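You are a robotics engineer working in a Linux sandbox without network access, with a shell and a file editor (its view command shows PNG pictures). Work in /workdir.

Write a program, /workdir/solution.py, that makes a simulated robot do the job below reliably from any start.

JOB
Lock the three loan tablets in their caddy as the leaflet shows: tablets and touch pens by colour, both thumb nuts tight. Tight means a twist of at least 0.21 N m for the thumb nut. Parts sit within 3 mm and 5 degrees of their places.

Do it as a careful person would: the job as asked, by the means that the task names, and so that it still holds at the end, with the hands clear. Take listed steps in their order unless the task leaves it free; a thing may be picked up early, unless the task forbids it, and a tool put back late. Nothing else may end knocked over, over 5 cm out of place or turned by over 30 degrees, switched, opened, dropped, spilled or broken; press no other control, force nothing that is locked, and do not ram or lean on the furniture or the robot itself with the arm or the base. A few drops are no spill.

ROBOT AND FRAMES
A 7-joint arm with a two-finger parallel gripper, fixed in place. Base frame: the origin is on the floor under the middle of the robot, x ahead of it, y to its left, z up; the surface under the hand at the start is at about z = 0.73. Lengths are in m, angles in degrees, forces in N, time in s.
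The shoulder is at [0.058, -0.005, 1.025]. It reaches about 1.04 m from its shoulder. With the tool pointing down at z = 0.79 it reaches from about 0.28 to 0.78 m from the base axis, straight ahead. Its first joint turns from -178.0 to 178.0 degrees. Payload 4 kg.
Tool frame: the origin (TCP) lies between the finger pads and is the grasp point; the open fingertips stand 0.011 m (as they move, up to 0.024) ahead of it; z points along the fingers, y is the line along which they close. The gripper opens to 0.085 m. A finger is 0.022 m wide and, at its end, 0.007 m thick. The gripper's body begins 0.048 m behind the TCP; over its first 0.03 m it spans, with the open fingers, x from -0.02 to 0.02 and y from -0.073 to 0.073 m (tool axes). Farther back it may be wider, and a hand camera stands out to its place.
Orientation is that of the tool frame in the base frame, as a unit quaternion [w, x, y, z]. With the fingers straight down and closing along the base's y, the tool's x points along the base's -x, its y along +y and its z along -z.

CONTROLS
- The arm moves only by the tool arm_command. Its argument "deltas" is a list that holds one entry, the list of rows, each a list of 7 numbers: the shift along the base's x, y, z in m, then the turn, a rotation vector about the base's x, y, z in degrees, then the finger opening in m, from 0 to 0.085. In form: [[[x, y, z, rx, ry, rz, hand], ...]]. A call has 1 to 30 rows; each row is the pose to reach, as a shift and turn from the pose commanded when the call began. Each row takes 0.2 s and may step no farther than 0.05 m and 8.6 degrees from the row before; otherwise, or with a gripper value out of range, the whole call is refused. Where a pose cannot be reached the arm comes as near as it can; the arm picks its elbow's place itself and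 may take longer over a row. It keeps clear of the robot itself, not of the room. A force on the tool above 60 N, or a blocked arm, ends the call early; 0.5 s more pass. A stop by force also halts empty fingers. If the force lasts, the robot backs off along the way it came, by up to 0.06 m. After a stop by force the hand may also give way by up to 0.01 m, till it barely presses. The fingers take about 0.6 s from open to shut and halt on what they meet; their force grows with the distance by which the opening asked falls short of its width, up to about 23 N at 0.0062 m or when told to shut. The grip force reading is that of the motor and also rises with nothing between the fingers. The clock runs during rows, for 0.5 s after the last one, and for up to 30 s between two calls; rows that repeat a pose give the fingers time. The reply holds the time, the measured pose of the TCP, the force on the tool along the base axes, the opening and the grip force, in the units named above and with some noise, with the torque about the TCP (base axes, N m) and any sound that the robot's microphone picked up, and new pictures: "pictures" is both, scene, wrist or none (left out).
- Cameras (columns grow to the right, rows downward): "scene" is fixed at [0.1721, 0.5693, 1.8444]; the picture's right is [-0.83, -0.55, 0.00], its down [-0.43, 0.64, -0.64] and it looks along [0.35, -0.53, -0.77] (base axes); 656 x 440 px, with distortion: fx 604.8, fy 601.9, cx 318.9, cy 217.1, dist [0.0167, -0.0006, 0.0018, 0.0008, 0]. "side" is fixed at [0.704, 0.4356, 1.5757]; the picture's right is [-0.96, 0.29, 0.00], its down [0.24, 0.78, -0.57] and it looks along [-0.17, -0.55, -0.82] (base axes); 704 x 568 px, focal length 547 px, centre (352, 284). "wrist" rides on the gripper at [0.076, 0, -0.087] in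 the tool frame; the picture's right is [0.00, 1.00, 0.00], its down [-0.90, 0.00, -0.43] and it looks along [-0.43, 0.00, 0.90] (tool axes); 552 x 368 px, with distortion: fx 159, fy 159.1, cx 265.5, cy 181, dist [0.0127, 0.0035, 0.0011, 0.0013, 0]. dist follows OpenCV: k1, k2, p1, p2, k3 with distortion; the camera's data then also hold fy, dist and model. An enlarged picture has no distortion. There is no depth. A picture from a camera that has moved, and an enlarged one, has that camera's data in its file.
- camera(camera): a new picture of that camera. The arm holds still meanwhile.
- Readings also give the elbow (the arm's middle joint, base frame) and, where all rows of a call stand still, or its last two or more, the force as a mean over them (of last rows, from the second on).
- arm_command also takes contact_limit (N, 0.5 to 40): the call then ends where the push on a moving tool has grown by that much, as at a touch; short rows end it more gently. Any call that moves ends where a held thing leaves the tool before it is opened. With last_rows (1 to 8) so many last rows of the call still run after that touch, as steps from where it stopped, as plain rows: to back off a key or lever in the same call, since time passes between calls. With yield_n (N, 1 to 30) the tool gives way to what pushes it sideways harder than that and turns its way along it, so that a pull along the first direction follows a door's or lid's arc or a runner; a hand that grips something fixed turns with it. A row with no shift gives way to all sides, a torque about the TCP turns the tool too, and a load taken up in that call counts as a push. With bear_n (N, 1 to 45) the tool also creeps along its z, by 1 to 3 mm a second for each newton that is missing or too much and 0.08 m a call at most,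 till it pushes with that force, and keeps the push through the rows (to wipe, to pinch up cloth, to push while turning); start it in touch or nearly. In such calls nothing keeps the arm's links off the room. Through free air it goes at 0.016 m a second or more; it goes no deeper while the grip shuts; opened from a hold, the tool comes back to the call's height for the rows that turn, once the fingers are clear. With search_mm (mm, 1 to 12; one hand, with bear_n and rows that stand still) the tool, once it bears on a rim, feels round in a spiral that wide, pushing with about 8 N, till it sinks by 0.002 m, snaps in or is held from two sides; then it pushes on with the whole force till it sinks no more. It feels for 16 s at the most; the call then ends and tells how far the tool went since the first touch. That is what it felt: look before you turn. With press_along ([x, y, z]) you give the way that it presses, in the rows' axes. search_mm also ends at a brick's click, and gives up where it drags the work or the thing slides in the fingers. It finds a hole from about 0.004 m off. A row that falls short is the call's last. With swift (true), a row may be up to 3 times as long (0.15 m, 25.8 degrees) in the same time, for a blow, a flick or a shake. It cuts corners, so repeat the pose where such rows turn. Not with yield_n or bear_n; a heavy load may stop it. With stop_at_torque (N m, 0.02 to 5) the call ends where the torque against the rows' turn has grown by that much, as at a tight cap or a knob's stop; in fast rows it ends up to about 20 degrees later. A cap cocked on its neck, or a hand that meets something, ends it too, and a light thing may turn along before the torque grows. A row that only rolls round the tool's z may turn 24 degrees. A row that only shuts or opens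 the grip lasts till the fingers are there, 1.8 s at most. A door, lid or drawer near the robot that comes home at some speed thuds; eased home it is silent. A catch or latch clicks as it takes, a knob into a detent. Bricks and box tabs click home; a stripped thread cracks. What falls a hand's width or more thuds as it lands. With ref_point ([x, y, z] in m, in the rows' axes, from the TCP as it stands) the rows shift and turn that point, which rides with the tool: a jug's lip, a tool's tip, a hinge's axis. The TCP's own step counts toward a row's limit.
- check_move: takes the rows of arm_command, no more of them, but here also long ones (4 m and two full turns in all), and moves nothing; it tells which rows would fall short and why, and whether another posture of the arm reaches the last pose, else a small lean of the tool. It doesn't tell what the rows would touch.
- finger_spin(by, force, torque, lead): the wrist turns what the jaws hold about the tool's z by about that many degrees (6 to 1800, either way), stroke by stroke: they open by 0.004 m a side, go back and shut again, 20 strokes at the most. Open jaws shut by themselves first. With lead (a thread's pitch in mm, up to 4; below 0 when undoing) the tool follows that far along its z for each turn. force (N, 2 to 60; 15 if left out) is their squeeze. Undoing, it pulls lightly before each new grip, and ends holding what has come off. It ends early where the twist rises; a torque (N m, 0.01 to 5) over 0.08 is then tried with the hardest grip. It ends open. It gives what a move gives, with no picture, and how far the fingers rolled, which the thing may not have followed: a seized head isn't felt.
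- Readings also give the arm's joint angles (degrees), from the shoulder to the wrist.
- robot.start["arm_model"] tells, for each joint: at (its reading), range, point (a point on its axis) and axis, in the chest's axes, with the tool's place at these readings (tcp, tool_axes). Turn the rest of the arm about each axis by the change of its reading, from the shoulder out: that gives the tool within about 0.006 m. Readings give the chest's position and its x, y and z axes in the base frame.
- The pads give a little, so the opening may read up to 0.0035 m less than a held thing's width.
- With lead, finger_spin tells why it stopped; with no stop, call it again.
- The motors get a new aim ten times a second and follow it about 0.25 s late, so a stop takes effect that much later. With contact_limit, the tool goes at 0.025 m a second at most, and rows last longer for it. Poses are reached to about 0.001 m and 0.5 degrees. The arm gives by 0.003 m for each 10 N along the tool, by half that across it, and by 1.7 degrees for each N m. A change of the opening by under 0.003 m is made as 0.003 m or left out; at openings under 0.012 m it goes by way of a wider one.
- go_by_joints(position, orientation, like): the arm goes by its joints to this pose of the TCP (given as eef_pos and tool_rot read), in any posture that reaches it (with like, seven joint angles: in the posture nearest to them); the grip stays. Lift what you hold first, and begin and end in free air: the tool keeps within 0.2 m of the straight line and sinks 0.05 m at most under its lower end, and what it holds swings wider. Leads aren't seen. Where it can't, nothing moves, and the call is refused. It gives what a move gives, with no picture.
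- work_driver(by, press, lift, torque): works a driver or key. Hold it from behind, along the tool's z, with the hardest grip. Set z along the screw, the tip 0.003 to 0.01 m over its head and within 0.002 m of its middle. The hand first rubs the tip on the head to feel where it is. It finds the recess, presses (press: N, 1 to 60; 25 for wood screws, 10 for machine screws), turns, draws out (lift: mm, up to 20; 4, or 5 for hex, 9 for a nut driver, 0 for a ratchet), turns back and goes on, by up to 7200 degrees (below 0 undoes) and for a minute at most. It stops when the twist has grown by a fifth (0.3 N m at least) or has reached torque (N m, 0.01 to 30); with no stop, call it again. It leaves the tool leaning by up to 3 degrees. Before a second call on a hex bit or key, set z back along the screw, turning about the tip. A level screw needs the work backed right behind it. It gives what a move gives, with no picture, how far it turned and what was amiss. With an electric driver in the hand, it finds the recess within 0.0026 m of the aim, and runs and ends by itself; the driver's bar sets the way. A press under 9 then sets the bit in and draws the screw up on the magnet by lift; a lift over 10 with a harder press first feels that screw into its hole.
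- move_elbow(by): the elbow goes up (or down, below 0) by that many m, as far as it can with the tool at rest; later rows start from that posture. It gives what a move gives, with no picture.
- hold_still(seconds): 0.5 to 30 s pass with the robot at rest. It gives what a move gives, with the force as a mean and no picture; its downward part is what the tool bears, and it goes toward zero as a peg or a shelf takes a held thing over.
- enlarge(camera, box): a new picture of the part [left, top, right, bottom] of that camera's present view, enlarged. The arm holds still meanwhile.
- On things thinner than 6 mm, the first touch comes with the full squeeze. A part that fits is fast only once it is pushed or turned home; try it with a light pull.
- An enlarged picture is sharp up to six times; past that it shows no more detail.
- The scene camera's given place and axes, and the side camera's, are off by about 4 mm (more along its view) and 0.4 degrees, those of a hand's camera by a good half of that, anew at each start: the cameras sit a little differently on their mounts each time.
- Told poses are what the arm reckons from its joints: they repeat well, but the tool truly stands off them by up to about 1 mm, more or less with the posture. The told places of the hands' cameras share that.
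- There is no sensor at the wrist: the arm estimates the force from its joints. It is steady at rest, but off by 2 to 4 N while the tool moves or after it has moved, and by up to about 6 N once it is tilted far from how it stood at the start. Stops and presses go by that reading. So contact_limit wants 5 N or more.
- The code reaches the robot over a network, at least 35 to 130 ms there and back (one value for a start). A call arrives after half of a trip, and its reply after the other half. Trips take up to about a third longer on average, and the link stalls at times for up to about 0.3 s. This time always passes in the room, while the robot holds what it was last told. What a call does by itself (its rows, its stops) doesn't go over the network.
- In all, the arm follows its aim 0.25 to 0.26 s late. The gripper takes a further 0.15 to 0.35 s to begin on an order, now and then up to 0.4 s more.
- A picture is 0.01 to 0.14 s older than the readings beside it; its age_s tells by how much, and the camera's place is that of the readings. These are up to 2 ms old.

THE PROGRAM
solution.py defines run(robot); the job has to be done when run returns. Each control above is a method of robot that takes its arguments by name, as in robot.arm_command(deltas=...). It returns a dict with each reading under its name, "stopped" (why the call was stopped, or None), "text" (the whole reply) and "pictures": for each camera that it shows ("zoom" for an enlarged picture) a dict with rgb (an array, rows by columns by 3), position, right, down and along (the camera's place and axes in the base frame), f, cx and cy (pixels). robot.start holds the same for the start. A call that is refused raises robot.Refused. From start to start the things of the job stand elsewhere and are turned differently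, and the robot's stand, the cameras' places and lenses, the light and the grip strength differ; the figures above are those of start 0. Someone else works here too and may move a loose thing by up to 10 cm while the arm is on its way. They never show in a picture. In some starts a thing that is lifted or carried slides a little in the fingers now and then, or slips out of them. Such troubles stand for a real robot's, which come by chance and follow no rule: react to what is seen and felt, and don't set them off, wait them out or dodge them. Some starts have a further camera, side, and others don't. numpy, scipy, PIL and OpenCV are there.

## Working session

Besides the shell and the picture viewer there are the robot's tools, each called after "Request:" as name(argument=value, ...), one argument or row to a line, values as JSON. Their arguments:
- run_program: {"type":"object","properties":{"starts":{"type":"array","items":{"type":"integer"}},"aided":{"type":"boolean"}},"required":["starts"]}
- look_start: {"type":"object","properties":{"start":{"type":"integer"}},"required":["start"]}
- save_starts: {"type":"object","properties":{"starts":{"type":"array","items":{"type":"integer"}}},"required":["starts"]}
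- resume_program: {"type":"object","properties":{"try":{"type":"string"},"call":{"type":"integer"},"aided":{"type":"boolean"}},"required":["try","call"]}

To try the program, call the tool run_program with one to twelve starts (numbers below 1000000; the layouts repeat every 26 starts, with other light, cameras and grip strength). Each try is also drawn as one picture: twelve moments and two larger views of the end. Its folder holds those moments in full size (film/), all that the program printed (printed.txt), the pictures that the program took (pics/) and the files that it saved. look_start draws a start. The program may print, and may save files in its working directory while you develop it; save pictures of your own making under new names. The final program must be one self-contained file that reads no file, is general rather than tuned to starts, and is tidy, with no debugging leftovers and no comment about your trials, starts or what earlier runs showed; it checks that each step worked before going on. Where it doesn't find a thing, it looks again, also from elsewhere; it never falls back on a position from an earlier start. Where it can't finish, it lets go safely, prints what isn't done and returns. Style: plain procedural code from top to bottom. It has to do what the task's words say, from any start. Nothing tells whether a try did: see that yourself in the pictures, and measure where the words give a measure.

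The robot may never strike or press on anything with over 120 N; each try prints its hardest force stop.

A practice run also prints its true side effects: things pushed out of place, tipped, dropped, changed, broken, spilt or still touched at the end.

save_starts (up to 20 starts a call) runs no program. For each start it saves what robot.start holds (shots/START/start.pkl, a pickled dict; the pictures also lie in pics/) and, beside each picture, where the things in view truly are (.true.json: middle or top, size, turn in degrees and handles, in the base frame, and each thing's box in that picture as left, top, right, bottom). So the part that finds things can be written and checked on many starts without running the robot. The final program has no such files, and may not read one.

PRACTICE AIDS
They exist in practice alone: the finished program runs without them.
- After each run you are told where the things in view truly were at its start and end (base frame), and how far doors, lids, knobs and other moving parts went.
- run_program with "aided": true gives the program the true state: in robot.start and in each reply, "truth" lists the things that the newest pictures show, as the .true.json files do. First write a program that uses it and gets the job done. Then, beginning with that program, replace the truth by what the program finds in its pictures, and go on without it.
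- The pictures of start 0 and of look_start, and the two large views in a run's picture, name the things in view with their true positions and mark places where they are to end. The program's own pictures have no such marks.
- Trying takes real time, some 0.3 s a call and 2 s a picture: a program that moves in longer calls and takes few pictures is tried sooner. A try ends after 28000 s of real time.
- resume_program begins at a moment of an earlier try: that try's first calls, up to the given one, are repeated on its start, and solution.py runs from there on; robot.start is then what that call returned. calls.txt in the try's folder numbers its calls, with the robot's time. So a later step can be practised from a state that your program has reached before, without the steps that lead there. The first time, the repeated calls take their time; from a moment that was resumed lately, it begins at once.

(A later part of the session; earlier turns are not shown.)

```bash
cd /workdir && ls && cat build.sh && wc -l src/*.py && cat src/a_head.py src/b_solids.py
```

```text
__pycache__
build.sh
col.py
dev.py
e1.py
e2.py
e3.py
geo1.py
geo2.py
geo3.py
geo4.py
lay.py
lib0.py
lv.py
mk.sh
off.py
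pics
runs
shots
solution.py
src
start0
stn.py
stn2.py
stn_boxes.txt
stop1.py
t1.py
t10.py
t11.py
t2.py
t3.py
t4.py
t5.py
t6.py
t7.py
t8.py
t9.py
tile.py
tl.py
tplan.py
tri.py
x005.npy
x009.npy
#!/bin/sh
# build.sh [extra files]: joins src/*.py (and dev files) into solution.py
cd /workdir && cat src/[a-z]_*.py "$@" > solution.py && python3 -m py_compile solution.py && wc -l solution.py
  130 src/a_head.py
   78 src/b_solids.py
  209 src/c_vision.py
   72 src/d_models.py
  158 src/e_motion.py
  196 src/f_find.py
  184 src/g_steps.py
   42 src/h_run.py
 1069 total
"""Locks the three loan tablets in their caddy, in the leaflet's order.

Dividers, tablets, touch pens, sleeves, lock bar, thumb nuts: each part is found with the hand
camera, gripped in a way that keeps the hand clear of its neighbours, lowered into its place by
feel and checked in a picture.  Lengths are in metres, angles in degrees, poses are 4 x 4 matrices.
"""
from functools import lru_cache
from itertools import chain, product
from types import SimpleNamespace as Record

import cv2
import numpy as np
from numpy.linalg import inv, norm
from scipy.optimize import least_squares
from scipy.spatial.transform import Rotation

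# The robot.
SHOULDER = np.array([0.06, 0.0, 1.025])
UPPER_ARM, FOREARM, HAND = 0.4208, 0.3143, 0.3095
FINGERTIP = 0.0232                      # how far the nearly shut fingers end ahead of the TCP
PAD = 0.011                             # half the width of a finger
WIDE = 0.085
# A finger's outline: distance back from its tip, thickness, half width.
FINGER = np.array([[0.000, 0.007, 0.011], [0.010, 0.008, 0.011], [0.013, 0.013, 0.012],
                   [0.034, 0.015, 0.0135], [0.039, 0.023, 0.0195], [0.050, 0.031, 0.0195],
                   [0.088, 0.061, 0.0195], [0.104, 0.061, 0.0195]])

# The table and the caddy.  The caddy's frame lies in the middle of its slots, on its top face,
# with x along the slots, away from the pen holes.
TABLE = 0.730
BASE_HEIGHT = 0.026
SLOT_DEPTH = 0.020
COLOUR_ROWS = {"pink": 0.04, "teal": 0.0, "yellow": -0.04}
DIVIDER_ROWS = (-0.06, 0.06, -0.02, 0.02)
PEN_HOLES = -0.128
POST_ROWS = (-0.088, 0.088)
POST_SHOULDER, POST_TOP = 0.084, 0.143
PITCH = 0.00125
CLEAR = TABLE + BASE_HEIGHT + POST_TOP + 0.022      # whatever is above this height passes over everything

# The rack.  Its frame lies on the table under the middle tablet, with y towards the dividers.
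RACK_FLOOR = 0.004
DRAW_OUT = 0.035                        # a part that has risen this far is out of its slot
RACK_TABLETS = (0.0325, 0.0, -0.0325)
RACK_DIVIDERS = (0.1457, 0.1187, 0.0917, 0.0647)
RACK_PENS = ((0.025, 0.2045), (0.065, 0.2045), (0.105, 0.2045))

# The parts.  A part's frame lies in the middle of its underside.  Each kind has its size, the turns
# at which it can be gripped, the finger opening to take it with, how deep and how far off its middle
# it may be gripped (best first), and how far it goes down after meeting its slot or post.
CORNER = 0.012                          # the radius of the plates' top corners
ANY_TURN = tuple(range(0, 360, 15))
DIVIDER = Record(name="divider", size=(0.160, 0.004, 0.085), turns=(0, 180), opening=0.012,
                 depths=(0.026, 0.018, 0.013, 0.009), offsets=(0, -0.006, -0.012, -0.018), leans=(0, -7, 7, -14, 14, -18, 18), entry=SLOT_DEPTH)
TABLET = Record(name="tablet", size=(0.213, 0.007, 0.138), turns=(0, 180), opening=0.016,
                depths=(0.030, 0.024, 0.018), offsets=(0,), leans=(0,), entry=SLOT_DEPTH)
PEN = Record(name="touch pen", size=(0.009, 0.009, 0.110), turns=ANY_TURN, opening=0.017,
             depths=(0.028, 0.020, 0.014, 0.010), offsets=(0, -0.004), leans=(0,), entry=SLOT_DEPTH)
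SLEEVE = Record(name="sleeve", size=(0.018, 0.018, 0.036), turns=ANY_TURN, opening=0.028,
                depths=(0.022, 0.015, 0.010), offsets=(0, -0.004, -0.008), leans=(0,), entry=0.059)
BAR = Record(name="lock bar", size=(0.204, 0.024, 0.012), turns=(0, 180), opening=0.034,
             depths=(0.0095,), offsets=(0, -0.01, 0.01, -0.02, 0.02, -0.03, 0.03), leans=(0, -4, 4, -8, 8), entry=0.023)
NUT = Record(name="thumb nut", size=(0.030, 0.030, 0.014), turns=ANY_TURN, opening=0.040,
             depths=(0.0115,), offsets=(0,), leans=(0,), entry=0.011)

# Weights on linear red, green and blue that are higher inside an edge than outside it.
TONES = {"dark": (-0.33, -0.34, -0.33), "light": (0.33, 0.34, 0.33), "pink": (0.5, -1.0, 0.5),
         "teal": (-1.0, 0.6, 0.4), "yellow": (0.3, 0.7, -1.0), "red": (0.3, -1.0, -0.3),
         "wood": (0.6, -0.4, -1.0), "grey": (-0.8, -0.2, 1.0)}

# What the program knows about the robot and the room; run() fills it.
world = Record()


class Setback(Exception):
    """A step did not work out; the message says what was seen or felt."""


# ------------------------------------------------------------------------------------------- poses

def pose(x=0.0, y=0.0, z=0.0, yaw=0.0, pitch=0.0, roll=0.0):
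    angles = np.radians([yaw, pitch, roll])
    (sy, sp, sr), (cy, cp, cr) = np.sin(angles).tolist(), np.cos(angles).tolist()
    return np.array([[cy * cp, cy * sp * sr - sy * cr, cy * sp * cr + sy * sr, x],
                     [sy * cp, sy * sp * sr + cy * cr, sy * sp * cr - cy * sr, y],
                     [-sp, cp * sr, cp * cr, z],
                     [0, 0, 0, 1]])


def apply(frame, points):
    return np.asarray(points) @ frame[:3, :3].T + frame[:3, 3]


def shifted(frame, shift):
    moved = frame.copy()
    moved[:3, 3] += shift
    return moved


def raised(frame, height):
    return shifted(frame, [0, 0, height])


def wrap(angle):
    return (angle + 180) % 360 - 180


def heading(frame):
    """The turn of a frame about the vertical; for the tool, the side on which its camera is."""
    side = frame[:2, 1] * np.sign(frame[2, 2])
    return np.degrees(np.arctan2(-side[0], side[1]))


def bearing(point):
    return np.degrees(np.arctan2(point[1] - SHOULDER[1], point[0] - SHOULDER[0]))


def radius(point):
    return norm(point[:2] - SHOULDER[:2])


def direction(angle):
    return np.array([np.cos(np.radians(angle)), np.sin(np.radians(angle)), 0.0])


def tool_down(yaw, tilt=0.0, lean=0.0):
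    """The tool pointing down, tilted to point towards its camera's side and leaned across its jaws."""
    return pose(yaw=yaw, roll=lean) @ pose(pitch=-tilt, roll=180)


# ------------------------------------------------------------------------------------------ solids
# A solid is (frame, low corners, high corners): one or more boxes in one frame.

def gripper_boxes(opening, with_camera=True):
    """The gripper in the tool's frame, its fingers cut into slices."""
    tip = FINGERTIP - 1.7 * opening ** 2
    boxes = [(-0.02, -0.043, -0.08, 0.02, 0.043, -0.062), (-0.038, -0.045, -0.2, 0.038, 0.045, -0.08)]
    if with_camera:
        boxes.append((0.03, -0.03, -0.13, 0.1, 0.03, -0.075))
    for back in np.arange(0, FINGER[-1, 0], 0.004):
        thickness, half = (np.interp(back, FINGER[:, 0], FINGER[:, column]) for column in (1, 2))
        inner = opening / 2 * np.interp(back, (0.05, 0.09), (1, 0.3))
        boxes += [(-half, inner, tip - back - 0.004, half, inner + thickness, tip - back),
                  (-half, -inner - thickness, tip - back - 0.004, half, -inner, tip - back)]
    return np.array(boxes)[:, :3], np.array(boxes)[:, 3:]


@lru_cache
def gripper_points(opening):
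    low, high = gripper_boxes(opening)
    shares = np.array([(x, y, 1) for x, y in product(np.linspace(0, 1, 3), np.linspace(0, 1, 7))])
    return (low[:, None] + shares * (high - low)[:, None]).reshape(-1, 3)


def block(frame, size):
    return frame, np.array(size) * [-0.5, -0.5, 0], np.array(size) * [0.5, 0.5, 1]


def corners(frame, size):
    return apply(frame, np.array(list(product((-0.5, 0.5), (-0.5, 0.5), (0, 1)))) * size)


def furniture():
    """The rack, the pen holder, the shelf behind them and the two leaning leaflets."""
    if world.rack is None:
        return []
    return [(world.rack, [-0.117, -0.051, 0], [0.117, 0.157, 0.024]),
            (world.rack, [0.005, 0.19, 0], [0.125, 0.22, 0.03]),
            (world.rack, [0.175, -1, 0], [0.45, 0.09, 0.08]),
            (world.rack @ pose(0.18, 0, 0.08, pitch=25), [0, -1, 0], [0.15, 0.045, 0.36]),
            (world.rack @ pose(pitch=25), [0, 0.285, 0], [0.2, 0.7, 0.36])]


def caddy(base):
    """The base with its posts."""
    solids = [block(base @ pose(-0.014, 0, -BASE_HEIGHT), (0.264, 0.208, BASE_HEIGHT))]
    for row in POST_ROWS:
        solids += [block(base @ pose(0, row), (0.015, 0.015, POST_SHOULDER)), block(base @ pose(0, row), (0.008, 0.008, POST_TOP))]
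    return solids


def place_of(part):
    return world.base @ part.seat if part.seated else part.pose


def surroundings(but=None):
    """Everything known to stand in the room, except one part."""
    known = [part for part in world.parts if part is not but and part is not world.held and place_of(part) is not None]
    return furniture() + ([] if world.base is None else caddy(world.base)) + [block(place_of(part), part.kind.size) for part in known]


def blockers(view, but=None):
    """Everything that may hide something from the hand camera."""
    held = [] if world.held is None else [block(view.tool @ inv(world.hold), world.held.kind.size)]
    return [*surroundings(but), *held, (view.tool, *gripper_boxes(world.gap, with_camera=False))]


def clearance(points, solids):
    """The least distance from the points to the solids."""
    least = np.inf
    for frame, low, high in solids:
        local = frame[:3, :3].T @ (points - frame[:3, 3]).T
        outside = np.maximum(np.maximum(np.array(low)[:, None] - local, local - np.array(high)[:, None]), 0)
        least = min(least, (outside * outside).sum(0).min())
    return np.sqrt(least)
```

```bash
cd /workdir && cat src/c_vision.py src/d_models.py
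```

```text
# ---------------------------------------------------------------------------------------- pictures

# Where the hand camera sits on the tool by design; its axes are right, down and along.
CAMERA_MOUNT = pose(0.0757, 0, -0.0871, pitch=-25.47) @ pose(yaw=90)


def told_camera(picture):
    frame = np.eye(4)
    axes = np.array([picture["right"], picture["down"], picture["along"]]).T
    frame[:3, :3] = Rotation.from_matrix(axes).as_matrix()
    frame[:3, 3] = picture["position"]
    return frame


def lens_of(picture):
    return np.array([[picture["f"], 0, picture["cx"]], [0, picture.get("fy", picture["f"]), picture["cy"]], [0, 0, 1]])


def as_view(picture):
    """A picture in linear light, with its lens and the pose of the tool that took it."""
    tool = shifted(told_camera(picture) @ inv(CAMERA_MOUNT), -world.camera_bias)
    light = (np.asarray(picture["rgb"], np.float32) / 255) ** 2.2
    return Record(light=cv2.GaussianBlur(light, (0, 0), 0.8), lens=lens_of(picture), tool=tool)


def seen_from(view, frame):
    """The place of a view's camera in a frame."""
    return (inv(frame) @ view.tool @ world.eye)[:3, 3]


def project(view, points, eye=None):
    local = apply(inv(view.tool @ (world.eye if eye is None else eye)), points) @ view.lens.T
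    return local[:, :2] / np.maximum(local[:, 2:], 1e-3)


def enlarged_view(box):
    return as_view(world.robot.enlarge(camera="wrist", box=[int(value) for value in box])["pictures"]["zoom"])


def take_view(points, margin=0.012):
    """An enlarged picture of the hand camera that shows these points and a margin around them."""
    size = np.array(world.picture_size)
    around = np.vstack([np.atleast_2d(points) + margin * direction(angle) for angle in (0, 90, 180, 270)])
    pixels = np.clip(project(Record(tool=world.tool, lens=world.lens), around), 0, size)
    low, high = pixels.min(0), pixels.max(0)
    half = size / 2 * np.clip(((high - low) / size).max(), 1 / 6, 0.9)
    middle = np.clip((low + high) / 2, half + 1, size - half - 1)
    return enlarged_view((*(middle - half), *(middle + half)))


def colour_maps(view):
    """For each colour of the job, how much each pixel looks like it; "dark" is a log brightness."""
    red, green, blue = np.log(view.light + 0.002).transpose(2, 0, 1)
    warm, cool = red - green, blue - green
    maps = {"pink": np.minimum(np.minimum(warm - 0.55, 1.7 - warm), cool + 0.02), "teal": -0.5 - warm,
            "yellow": np.minimum(-1.3 - cool, warm - 0.12), "red": np.minimum(warm - 1.4, 0.2 - cool)}
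    maps = {name: np.clip(0.5 + value / 0.2, 0, 1) for name, value in maps.items()}
    maps["dark"] = -np.maximum(np.maximum(red, green), blue) / 1.5
    return maps


def colour_share(view, colour, points):
    columns, rows = project(view, points).astype(np.float32).T[:, None]
    return float(cv2.remap(colour_maps(view)[colour], columns, rows, cv2.INTER_LINEAR).mean())


def spot(view, patches, yaws, least):
    """Rough poses on the table, best first, of a thing made of patches that stand out in colour.

    A patch is (its possible colours, its middle on the thing, its length, its width)."""
    step, maps = 0.002, colour_maps(view)
    camera = view.tool @ world.eye
    height, width = view.light.shape[:2]
    rays = np.array([[column, row, 1] for column in (0, width) for row in (0, height)]) @ (camera[:3, :3] @ inv(view.lens)).T
    corners = camera[:3, 3] + rays * ((TABLE - camera[2, 3]) / np.minimum(rays[:, 2], -0.3))[:, None]
    middle = corners.mean(0)
    half = int(min(norm(corners - middle, axis=1).max(), 0.5) / step)
    found = []
    for yaw in yaws:
        grid = pose(*middle[:2], world.table, yaw) @ pose(-half * step, -half * step)
        score = np.inf
        for colours, place, length, breadth in patches:
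            plane = (inv(camera) @ grid @ pose(*place))[:3, [0, 1, 3]] * [step, step, 1]
            boxes = [tuple(2 * int((side + more) / step / 2) + 1 for side in (length, breadth))
                     for more in (-0.002, 0.002, 0.012)]
            best = -np.inf
            for colour in colours:
                top = cv2.warpPerspective(maps[colour], view.lens @ plane, (2 * half, 2 * half),
                                          flags=cv2.INTER_LINEAR | cv2.WARP_INVERSE_MAP, borderMode=cv2.BORDER_REPLICATE)
                core, inner, outer = (cv2.boxFilter(top, -1, box, normalize=False) for box in boxes)
                areas = np.prod(boxes, axis=1)
                best = np.maximum(best, core / areas[0] - (outer - inner) / (areas[2] - areas[1]))
            score = np.minimum(score, best).astype(np.float32)
        peaks = (score > least) & (score == cv2.dilate(score, np.ones((11, 11))))
        found += [(score[row, column], grid @ pose(column * step, row * step)) for row, column in np.argwhere(peaks)]
    poses = []
    for _, frame in sorted(found, key=lambda item: -item[0]):
        if all(norm(frame[:3, 3] - other[:3, 3]) > 0.02 or abs(wrap(heading(frame) - heading(other))) > 30 for other in poses):
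            poses.append(frame)
    return poses


# ------------------------------------------------------------------------------------ edge fitting
# An outline is an array with one row for each point of an edge: the point, the edge's direction,
# the direction out of the shape, and the tone.

def line(start, end, tone, spacing=0.004):
    """A level edge with its shape on the left."""
    start, end = np.array(start, float), np.array(end, float)
    along = (end - start) / norm(end - start)
    count = max(3, int(norm(end - start) / spacing))
    return np.array([[*(start + (end - start) * (index + 0.5) / count), *along, along[1], -along[0], 0, *TONES[tone]]
                     for index in range(count)])


def strip(x, y, z, length, width, tone, corner=0.002):
    """The four edges of a level rectangle, short of its corners."""
    ahead, side, end = length / 2, width / 2, max(0.2 * width, width / 2 - corner)
    return np.vstack([line((x - ahead + corner, y - side, z), (x + ahead - corner, y - side, z), tone),
                      line((x + ahead - corner, y + side, z), (x - ahead + corner, y + side, z), tone),
                      line((x + ahead, y - end, z), (x + ahead, y + end, z), tone),
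                      line((x - ahead, y + end, z), (x - ahead, y - end, z), tone)])


def circle(x, y, z, diameter, tone):
    return np.array([[*([x, y, z] + direction(angle) * diameter / 2), *direction(angle + 90), *direction(angle), *TONES[tone]]
                     for angle in range(0, 360, 10)])


def placed(frame, outline):
    turn = frame[:3, :3].T
    return np.hstack([apply(frame, outline[:, :3]), outline[:, 3:6] @ turn, outline[:, 6:9] @ turn, outline[:, 9:]])


def in_sight(view, points, solids):
    """Which of the points lie in the picture with none of the solids before them."""
    pixels = project(view, points)
    seen = ((pixels > 4) & (pixels < np.array(view.light.shape[1::-1]) - 5)).all(1)
    for frame, low, high in solids:
        origin = seen_from(view, frame)
        rays = (apply(inv(frame), points) - origin + 1e-9)[:, None]
        first, second = (np.atleast_2d(low) - origin) / rays, (np.atleast_2d(high) - origin) / rays
        enter, leave = np.minimum(first, second).max(2), np.maximum(first, second).min(2)
        seen &= ~((enter < leave) & (enter > 0) & (enter < 0.985)).any(1)
    return seen


def find_edges(view, outline, frame, reach):
    """For the points of an outline, the sharpest edge of their tone within reach, where there is one."""
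    points, along, out = np.hsplit(placed(frame, outline)[:, :9], 3)
    pixels = project(view, points)
    along, out = (project(view, points + 1e-4 * way) - pixels for way in (along, out))
    across = along[:, ::-1] * [1, -1] / norm(along, axis=1)[:, None]
    scale = (across * out).sum(1) / 1e-4
    across, scale = across * np.sign(scale)[:, None], np.maximum(abs(scale), 200)
    offsets = np.linspace(-1, 1, 61) * (reach * scale[:, None] + 1.5)
    colours = np.array([cv2.remap(view.light, (pixels[:, None] + (offsets + shift)[..., None] * across[:, None]).astype(np.float32),
                                  None, cv2.INTER_CUBIC, borderMode=cv2.BORDER_REPLICATE) for shift in (-0.9, -0.4, 0.4, 0.9)])
    fall = ((colours[0] + colours[1] - colours[2] - colours[3]) * outline[:, None, 9:]).sum(2) / 2.6
    rows, peak = np.arange(len(points)), fall.argmax(1).clip(1, 59)
    before, top, after = (fall[rows, peak + shift] for shift in (-1, 0, 1))
    sharp = (top > 0.03 * (colours[:, rows, peak].mean((0, 2)) + 0.01)) & (top >= np.maximum(before, after))
    between = (before - after) / np.minimum(2 * (before - 2 * top + after), -1e-9)
    offset = offsets[rows, peak] + between * (offsets[:, 1] - offsets[:, 0])
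    return Record(view=view, points=outline[sharp, :3], pixels=(pixels + offset[:, None] * across)[sharp],
                  across=(across / scale[:, None])[sharp])


def misfit(edges, frame, eye=None):
    """How far, in the room, each point lies beside the edge that was found for it."""
    return ((project(edges.view, apply(frame, edges.points), eye) - edges.pixels) * edges.across).sum(1)


def nudge(change):
    return pose(*change[:3], yaw=change[5], pitch=change[4], roll=change[3])


def solve(misfits, spread, reach):
    """The change of parameters, each likely within its spread, that brings most misfits to nought."""
    spread = np.array(spread, float)
    free = np.flatnonzero(spread)

    def change(values):
        return np.bincount(free, values, len(spread)) * spread

    def residuals(values):
        errors = misfits(change(values)) / (reach / 4)
        return np.concatenate([np.sign(errors) * np.sqrt(np.log1p(errors ** 2)), values])

    return change(least_squares(residuals, np.zeros(len(free)), max_nfev=15).x)


def fit(view, outline, frame, spread, solids=(), reach=0.004):
    """Moves a pose until its outline lies on the picture's edges, and tells the share that does.

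    The spread tells how far the pose may be off along and about its own axes."""
    for scope in (reach, max(reach / 2, 0.002), 0.0015, 0.0008):
        visible = outline[in_sight(view, apply(frame, outline[:, :3]), solids)]
        if len(visible) < max(10, 0.12 * len(outline)):
            return Record(pose=frame, share=0.0, edges=None)
        edges = find_edges(view, visible, frame, scope)
        frame = frame @ nudge(solve(lambda change: misfit(edges, frame @ nudge(change)), spread, scope))
    return Record(pose=frame, share=(abs(misfit(edges, frame)) < 0.0005).sum() / len(visible), edges=edges)


def best_fit(fits):
    return max(fits, key=lambda found: found.share, default=Record(pose=None, share=0.0))


# ----------------------------------------------------------------------------- what things look like

BASE_PATCHES = [((colour,), (PEN_HOLES, row, BASE_HEIGHT), 0.024, 0.024) for colour, row in COLOUR_ROWS.items()]
RACK_PATCHES = [(tuple(COLOUR_ROWS), (0, row, RACK_FLOOR + TABLET.size[2]), *TABLET.size[:2]) for row in RACK_TABLETS]
LOOSE_PATCHES = {SLEEVE.name: [(("dark",), (0, 0, SLEEVE.size[2]), 0.016, 0.016)],
                 BAR.name: [(("red",), (0, 0, BAR.size[2]), *BAR.size[:2])],
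                 NUT.name: [(("yellow",), (0, 0, NUT.size[2]), 0.028, 0.028)]}


def base_outline():
    """The base's rim, its coloured rings and those of its slots and holes that are still empty."""
    outlines = [strip(-0.014, 0, 0, 0.264, 0.208, "grey")]
    outlines += [circle(PEN_HOLES, row, 0, 0.024, colour) for colour, row in COLOUR_ROWS.items()]
    for part in world.parts:
        x, y = part.seat[:2, 3]
        if part.kind is PEN and not part.seated:
            outlines.append(circle(x, y, 0, 0.010, "dark"))
        elif part.kind in (DIVIDER, TABLET) and not part.seated:
            play = 0.0007 if part.kind is DIVIDER else 0.0016
            outlines.append(strip(x, y, 0, part.kind.size[0] + play, part.kind.size[1] + play, "dark"))
    return np.vstack(outlines)


def plate_outline(kind, tone, camera):
    """The top edge of an upright plate, with those rounded ends that stand out against the ground."""
    length, width, height = kind.size
    top = strip(0, 0, height, length - 2 * CORNER, width, tone)
    outlines = [top[abs(top[:, 3]) > 0.5]]
    for end in (-1, 1):
        slant = np.arctan2(length / 2 - end * camera[0], camera[2] - height + CORNER)
        if slant > -0.02:
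            x, z = end * (length / 2 - CORNER + CORNER * np.cos(slant)), height - CORNER + CORNER * np.sin(slant)
            outlines.append(line((x, -0.3 * end * width, z), (x, 0.3 * end * width, z), tone, width / 20))
    return np.vstack(outlines)


def part_outline(kind, colour, camera):
    """The upper edges of a part, for a camera at this place in the part's frame."""
    length, width, height = kind.size
    if kind in (DIVIDER, TABLET):
        return plate_outline(kind, colour or "light", camera)
    if kind is SLEEVE:
        return np.vstack([circle(0, 0, height, width, "dark"), circle(0, 0, height, 0.0094, "dark")])
    if kind is PEN:
        rim, bores = circle(0, 0, height - 0.0008, width, colour), []
    elif kind is NUT:
        rim, bores = circle(0, 0, height, 0.0295, "yellow"), [circle(0, 0, height, 0.0082, "dark")]
    else:
        rim, bores = strip(0, 0, height, length, width, "red"), [circle(row, 0, height, 0.009, "dark") for row in POST_ROWS]
    sight = camera - rim[:, :3]
    return np.vstack([rim[(sight * rim[:, 6:9]).sum(1) < 0.02 * sight[:, 2]], *bores])


def rack_outline(camera):
    """The rack's rim and the top edges of the dividers in it."""
    frames = [pose(0, row, RACK_FLOOR) for row in RACK_DIVIDERS]
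    tops = [placed(frame, part_outline(DIVIDER, None, apply(inv(frame), camera))) for frame in frames]
    return np.vstack([strip(0, 0.053, 0.024, 0.234, 0.208, "wood"), *tops])


def finger_outline():
    """The grey flanks of the shut fingers and the dark seam between them, in the tool's frame."""
    rear, tip, inner, outer = -0.0139, 0.0207, 0.0008, 0.00565
    lines = [line((tip, -0.0005, 0), (tip, 0.0005, 0), "dark", 0.00016)]
    for side in (-1, 1):
        for start, end, spacing in (((rear + 0.001, inner), (tip - 0.002, inner), 0.002),
                                    ((rear + 0.02, outer), (rear + 0.001, outer), 0.002),
                                    ((rear, 0.005), (rear, 0.0015), 0.0006)):
            lines.append(line(*[(x, side * y, 0) for x, y in (start, end)[::side]], "light", spacing))
    return placed(pose(PAD, pitch=-90), np.vstack(lines))
```

```bash
cd /workdir && cat src/e_motion.py src/f_find.py
```

```text
# ------------------------------------------------------------------------------------------ moving

def posture(tool):
    """The joint angles for a pose of the tool with the elbow on top, or None if it is out of easy reach."""
    wrist = apply(tool, (0, 0, -HAND))
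    span = norm(wrist - SHOULDER)
    if not 0.26 < span < 0.725:
        return None
    rise = np.arcsin((wrist[2] - SHOULDER[2]) / span) + np.arccos((UPPER_ARM ** 2 + span ** 2 - FOREARM ** 2) / (2 * UPPER_ARM * span))
    shoulder = 90 - np.degrees(rise)
    elbow = np.degrees(np.arccos((span ** 2 - UPPER_ARM ** 2 - FOREARM ** 2) / (2 * UPPER_ARM * FOREARM)))
    hand = pose(yaw=bearing(wrist), pitch=shoulder + elbow).T @ tool
    swivel, bend, roll = np.degrees([np.arctan2(-hand[1, 2], hand[0, 2]), np.arccos(hand[2, 2]), np.arctan2(hand[2, 1], hand[2, 0])])
    if abs(swivel) > 90:
        swivel, bend, roll = wrap(swivel + 180), -bend, wrap(roll + 180)
    if not -50 < bend < 110 or abs(roll) > 170:
        return None
    return [bearing(wrist), shoulder, 0.0, elbow, swivel, bend, roll]


def body(kind=None, hold=None):
    """Points of the gripper and of a part in it, by default the one that it holds, in the tool's frame."""
    if kind is None and world.held is None:
        return gripper_points(world.opening)
    if kind is None:
        kind, hold = world.held.kind, world.hold
    return np.vstack([gripper_points(kind.opening), corners(inv(hold), kind.size)])


def lifted(tool, points):
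    """The pose raised until the points pass over everything, leaned towards the robot if its reach asks for it."""
    placed_points = apply(tool, points)
    foot = placed_points[placed_points[:, 2] < placed_points[:, 2].min() + 0.001].mean(0)
    pivot = pose(*foot, bearing(foot))
    for lean in range(0, 31, 3):
        leaned = pivot @ pose(pitch=-lean) @ inv(pivot) @ tool
        leaned = raised(leaned, max(0, CLEAR - apply(leaned, points)[:, 2].min()))
        if posture(leaned) is not None:
            return leaned
    return raised(tool, max(0, CLEAR - foot[2]))


def room(tool):
    """How far, up to 0.02, the gripper keeps from the furniture in a pose; below nought if out of reach."""
    return -1.0 if posture(tool) is None else min(0.02, clearance(apply(tool, body()), furniture()))


def note(reply):
    """Keeps the readings of a reply."""
    world.tool = pose(*reply["eef_pos"])
    world.tool[:3, :3] = Rotation.from_quat(np.roll(reply["tool_rot"], -1)).as_matrix()
    world.gap, world.joints = reply["finger_gap"], reply["joint angles"]
    return reply


def turn_between(start, end):
    return Rotation.from_matrix(end[:3, :3] @ start[:3, :3].T).as_rotvec(degrees=True)


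def blend(start, end, share):
    frame = shifted(start, share * (end - start)[:3, 3])
    frame[:3, :3] = Rotation.from_rotvec(share * turn_between(start, end), degrees=True).as_matrix() @ start[:3, :3]
    return frame


def send(poses, **options):
    """One call of the arm through these poses; tells why it was stopped, if it was."""
    rows = [[*(frame - world.aim)[:3, 3], *turn_between(world.aim, frame), world.opening] for frame in poses]
    reply = note(world.robot.arm_command(deltas=[np.array(rows).tolist()], **options))
    world.aim = world.tool if reply["stopped"] or "bear_n" in options else blend(poses[-1], world.tool, 0.5)
    return reply["stopped"]


def glide(path, step, **options):
    """Takes the tool along a path, given as a function from 0 to 1, starting and ending softly."""
    samples = [path(share) for share in np.linspace(0, 1, 13)]
    rows = 1.6 * 12 * max(max(norm((end - start)[:3, 3]) / step, norm(turn_between(start, end)) / 7.5)
                          for start, end in zip(samples, samples[1:]))
    calls = int(rows / 28) + 1
    shares = (1 - np.cos(np.linspace(0, np.pi, int(rows / calls) + 3)[1:])) / 2
    for call in range(calls):
        stopped = send([path((call + share) / calls) for share in (*shares, 1)], **options)
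        if stopped:
            return stopped
    return None


def arc(start, end, inward=0.0):
    """The path between two poses round the robot, with the wrist turning the way that it can."""
    ends = [np.array([bearing(frame[:3, 3]), radius(frame[:3, 3]), frame[2, 3], wrap(heading(frame) - bearing(frame[:3, 3]))])
            for frame in (start, end)]
    attitudes = [pose(yaw=-heading(frame)) @ shifted(frame, -frame[:3, 3]) for frame in (start, end)]

    def path(share):
        angle, distance, height, turn = ends[0] + share * (ends[1] - ends[0])
        place = SHOULDER + (distance - inward * np.sin(np.pi * share)) * direction(angle)
        return pose(*place[:2], height, angle + turn) @ blend(*attitudes, share)

    return path


def move(target, step=0.03, inward=0.0, **options):
    """Moves through free air."""
    stopped = glide(arc(world.aim, target, inward), step, **options)
    if stopped:
        raise Setback(f"the arm was stopped on its way ({stopped})")
    if norm((world.tool - target)[:3, 3]) > 0.005 or norm(turn_between(world.tool, target)) > 3:
        raise Setback("the arm fell short of its pose")


def travel(target):
    """Goes up, across above everything and down to a pose."""
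    start, end = lifted(world.aim, body()), lifted(target, body())
    if start[2, 3] > world.aim[2, 3] + 0.002:
        move(start)
    inward = max((0, 0.04, 0.08, -0.04, 0.14),
                 key=lambda bulge: min(room(arc(start, end, bulge)(share)) for share in np.linspace(0.1, 0.9, 9)))
    move(end, inward=inward)
    if end[2, 3] > target[2, 3] + 0.0005:
        move(target, 0.02)


def set_fingers(opening):
    world.opening = opening
    return send([world.aim] * 3)


def high_pose(angle, distance=0.42, tilt=25):
    return pose(*(SHOULDER + distance * direction(angle))[:2], 1.17) @ tool_down(angle, tilt)


def straighten_arm():
    """Brings the empty hand high up, with the elbow on top and the wrist in the middle of its range."""
    move(raised(world.aim, np.clip(1.1 - world.aim[2, 3], 0, CLEAR + 0.06 - apply(world.aim, body())[:, 2].min()).clip(0)))
    target = high_pose(bearing(world.tool[:3, 3]), tilt=10)
    orientation = np.roll(Rotation.from_matrix(target[:3, :3]).as_quat(), 1)
    note(world.robot.go_by_joints(position=target[:3, 3].tolist(), orientation=orientation.tolist(), like=posture(target)))
    world.aim = world.tool


def look_at(point, yaw=None, tilt=10, height=1.06):
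    """Takes the camera as nearly over a point as the arm can."""
    angle = bearing(point)
    turn = 0 if yaw is None else wrap(2 * (yaw - angle)) / 2
    if world.held is None:
        world.opening, tilts = WIDE, (tilt, -10, 0, 20, 30, 40)
    else:
        tilts = (np.degrees(np.arcsin(world.hold[2, 0])),)
    choices = product((0, 0.03, 0.06, 0.1, 0.15, 0.2, -0.04, -0.08, -0.14), tilts, (1, 0.5, 0))
    for back, slope, share in sorted(choices, key=lambda choice: 900 * abs(choice[0]) + abs(choice[1] - tilt) - choice[2] * abs(turn)):
        camera = pose(*(point - back * direction(angle))[:2], height)
        tool = camera @ tool_down(angle + share * turn, slope) @ pose(*-CAMERA_MOUNT[:3, 3])
        tool = raised(tool, max(0, CLEAR - apply(tool, body())[:, 2].min()))
        if room(tool) >= 0.02:
            return travel(tool)
    raise Setback("the camera cannot be brought over the place")


# ----------------------------------------------------------------------------------- finding things

def survey(near):
    """Views over the table from high up, beginning on the side of a point."""
    stations = [(angle, 0.42, 25, (127, 30, 403, 214)) for angle in (0, -40, 40, -75, 75)]
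    stations += [(angle, 0.33, 5, (127, 30, 403, 214)) for angle in (0, -50, 50)]
    stations += [(angle, 0.6, 30, (127, 50, 403, 234)) for angle in (-15, 15, -45, 45, -70, 70)]
    for angle, distance, tilt, box in sorted(stations, key=lambda station: abs(station[0] - bearing(near)) + 700 * abs(station[1] - 0.42)):
        if world.held is None:
            world.opening = WIDE
        tool = lifted(high_pose(angle, distance, tilt), body())
        if room(tool) >= 0.02:
            travel(tool)
            world.views.append(enlarged_view(box))
            yield world.views[-1]


def base_view(base):
    return take_view(corners(base @ pose(-0.014), (0.264, 0.208, 0)))


def fit_base(view, base, reach, spread=(0.005, 0.005, 0.0005, 0, 0, 2)):
    known, world.base = world.base, base
    found = fit(view, base_outline(), base, spread, blockers(view), reach)
    world.base = known
    return found


def spot_base(view):
    """The best fit of the base among the places where its three rings show in a row."""
    rings = np.vstack([circle(PEN_HOLES, row, 0, 0.024, colour) for colour, row in COLOUR_ROWS.items()])
    rough = [fit(view, rings, raised(frame, BASE_HEIGHT) @ pose(), (0.01, 0.01, 0, 0, 0, 5), reach=0.006).pose
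             for frame in spot(view, BASE_PATCHES, range(0, 360, 5), 0.3)[:3]]
    return best_fit(fit_base(view, frame @ pose(PEN_HOLES, yaw=yaw) @ pose(-PEN_HOLES), 0.005, (0.005, 0.005, 0.003, 0, 0, 2))
                    for frame in rough for yaw in (0, -2, 2))


def track_base(reach=0.004):
    """Takes the base's pose from a new picture; tells whether it was still about where it was thought."""
    found = fit_base(base_view(world.base), world.base, reach)
    if found.share > 0.5:
        world.base = found.pose
        world.base[2, 3] = world.table + BASE_HEIGHT
    return found.share > 0.5


def find_base():
    near, world.base = np.array([0.5, -0.1, TABLE]) if world.base is None else world.base[:3, 3], None
    for view in survey(near):
        found = spot_base(view)
        if found.share > 0.35:
            world.base = found.pose
            look_at(world.base[:3, 3], heading(world.base))
            if track_base(0.006):
                return
            world.base = None
    raise Setback("the caddy's base was not found")


def fit_fingers():
    set_fingers(0.0)
    view = take_view(apply(world.tool, finger_outline()[:, :3]))
    spread = (0.003, 0.003, 0.003, 0.5, 0.5, 0.5)
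    return best_fit(fit(view, finger_outline(), view.tool @ pose(x, y), spread, reach=0.003)
                    for x, y in product((0, -0.004, 0.004), (0, -0.003, 0.003)))


def calibrate():
    """Finds how the hand camera truly sits, from pictures of the base from all sides and of the fingers."""
    sights = []
    for turn, tilt in ((0, 10), (70, 5), (0, 35), (-70, 5)):
        middle = apply(world.base, (-0.014, 0, 0))
        look_at(middle, bearing(middle) + turn, tilt)
        view = base_view(world.base)
        sights.append(best_fit(fit_base(view, world.base @ pose(x, y), 0.005, (0.005, 0.005, 0.005, 0.5, 0.5, 1))
                               for x, y in ((0, 0), (0.004, 0), (-0.004, 0), (0, 0.004), (0, -0.004))))
        if sights[-1].share < 0.6:
            raise Setback("the base is no longer where it was")
    fingers = fit_fingers()
    if fingers.share < 0.7:
        raise Setback("the fingers were not made out")
    base = pose(*world.base[:2, 3], TABLE + BASE_HEIGHT, heading(world.base))

    def eye(change):
        return CAMERA_MOUNT @ nudge(change[6:12]) @ np.diag([1, 1, 1 + change[12], 1])

    def misfits(change):
        slack = change[13:].reshape(-1, 6)      # the arm stands a little off each told pose
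        return np.concatenate([2 * misfit(fingers.edges, fingers.edges.view.tool, eye(change))]
                              + [misfit(sight.edges, base @ nudge(change), nudge(off) @ eye(change)) / 3
                                 for sight, off in zip(sights, slack)])

    spread = [0.01, 0.01, 0.0008, 0, 0, 2, 0.0022, 0.0022, 0.004, 0.25, 0.25, 0.25, 0.007]
    change = solve(misfits, spread + len(sights) * [0.0004, 0.0004, 0.0004, 0.08, 0.08, 0.08], 0.02 / 25)
    world.eye, world.base = eye(change), base @ nudge(change)
    world.table = world.base[2, 3] - BASE_HEIGHT


def fit_part(view, kind, colour, frame, solids, reach=0.004):
    spread = (0.004, 0.004, 0, 0, 0, 0 if kind.turns is ANY_TURN else 2)
    for scope in (reach, 0.002):
        found = fit(view, part_outline(kind, colour, seen_from(view, frame)), frame, spread, solids, scope)
        frame = found.pose
    return found


def top_of(kind, frame):
    return corners(frame, kind.size)[1::2]


def colour_at(view, points):
    shares = {colour: colour_share(view, colour, points) for colour in COLOUR_ROWS}
    return max(shares, key=shares.get) if max(shares.values()) > 0.5 else None


def spot_rack(view):
    """The best fit of the rack among the places where three coloured tablets stand side by side."""
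    frames = [frame @ pose(yaw=yaw) @ pose(x) for frame in spot(view, RACK_PATCHES, range(0, 180, 4), 0.25)[:3]
              for yaw in (0, 180) for x in (0, -0.012, 0.012, -0.024, 0.024)]
    return best_fit(fit(view, rack_outline(seen_from(view, frame)), frame, (0.01, 0.01, 0, 0, 0, 3), reach=0.008)
                    for frame in frames if radius(apply(frame, (0.1, 0, 0))) > radius(frame[:3, 3]))


def stock_rack(view):
    """Tells the dividers, tablets and pens in the rack apart; false if some are not there."""
    for part, row in zip(parts_of(DIVIDER), RACK_DIVIDERS):
        part.pose = world.rack @ pose(0, row, RACK_FLOOR)
    places = [(TABLET, (0, row)) for row in RACK_TABLETS] + [(PEN, place) for place in RACK_PENS]
    for kind, place in places:
        frame = world.rack @ pose(*place, RACK_FLOOR)
        length, width, height = kind.size
        colour = colour_at(view, apply(frame, [(x * length, 0, height - 0.002) for x in (-0.2, 0, 0.2)]))
        if kind is TABLET and colour_at(view, apply(frame, [(x, width / 2, height - 0.02) for x in (-0.04, 0, 0.04)])) != colour:
            frame = frame @ pose(yaw=180)       # the screen is on a tablet's -y side
        for part in parts_of(kind):
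            if part.colour == colour:
                part.pose = frame
    return all(part.pose is not None for part in parts_of(TABLET) + parts_of(PEN))


def find_rack():
    for view in chain(world.views[::-1], survey(np.array([0.5, 0.1, TABLE]))):
        found = spot_rack(view)
        if found.share > 0.25:
            look_at(apply(found.pose, (0, 0.1, 0)), heading(found.pose), height=1.1)
            view = take_view(corners(found.pose @ pose(0, 0.08), (0.24, 0.27, 0.138)))
            found = best_fit(fit(view, rack_outline(seen_from(view, frame)), frame, (0.01, 0.01, 0, 0, 0, 3), reach=0.006)
                             for frame in (found.pose @ pose(x, y) for x, y in product(np.linspace(-0.03, 0.03, 7), (0, -0.008, 0.008))))
            if found.share > 0.55:
                world.rack = found.pose
                if stock_rack(view):
                    return
                world.rack = None
    raise Setback("the rack with the tablets was not found")


def spot_loose(view, part):
    """Fits of a loose part wherever its colour and size show, best first, leaving out the known things."""
    kind = part.kind
    taken = surroundings(part)
    fits = []
    for frame in spot(view, LOOSE_PATCHES[kind.name], range(0, 180, 4) if kind is BAR else (0,), 0.3)[:30]:
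        if clearance(apply(frame, [(0, 0, kind.size[2] / 2)]), taken) > 0.004 and radius(frame[:3, 3]) < 0.95:
            fits.append(fit_part(view, kind, None, frame, [], 0.008 if kind is BAR else 0.005))
    return sorted(fits, key=lambda found: -found.share)


def inspect(part, frame):
    """Looks down on the place where a part is thought to be; its pose, or None if it is not there."""
    look_at(frame[:3, 3], None if part.kind.turns is ANY_TURN else heading(frame))
    view = take_view(top_of(part.kind, frame), 0.02)
    found = fit_part(view, part.kind, part.colour, frame, blockers(view, part))
    if found.share < 0.65 and part.kind.name in LOOSE_PATCHES and not part.seated:
        found = best_fit(spot_loose(view, part))
    return found.pose if found.share >= 0.65 else None


def locate(part):
    """Makes sure where a part stands, searching the table for it if need be."""
    last, part.pose = part.pose, None
    if last is not None:
        part.pose = inspect(part, last)
    if part.pose is None and part.kind.name in LOOSE_PATCHES:
        tried = []
        for view in chain(world.views[::-1] if last is None else [], survey((world.rack if last is None else last)[:3, 3])):
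            for found in spot_loose(view, part)[:3]:
                if found.share > 0.5 and all(norm(found.pose[:3, 3] - place) > 0.015 for place in tried):
                    tried.append(found.pose[:3, 3])
                    part.pose = inspect(part, found.pose)
                    if part.pose is not None:
                        return
    if part.pose is None:
        part.pose = last
        raise Setback("it was not found")
```

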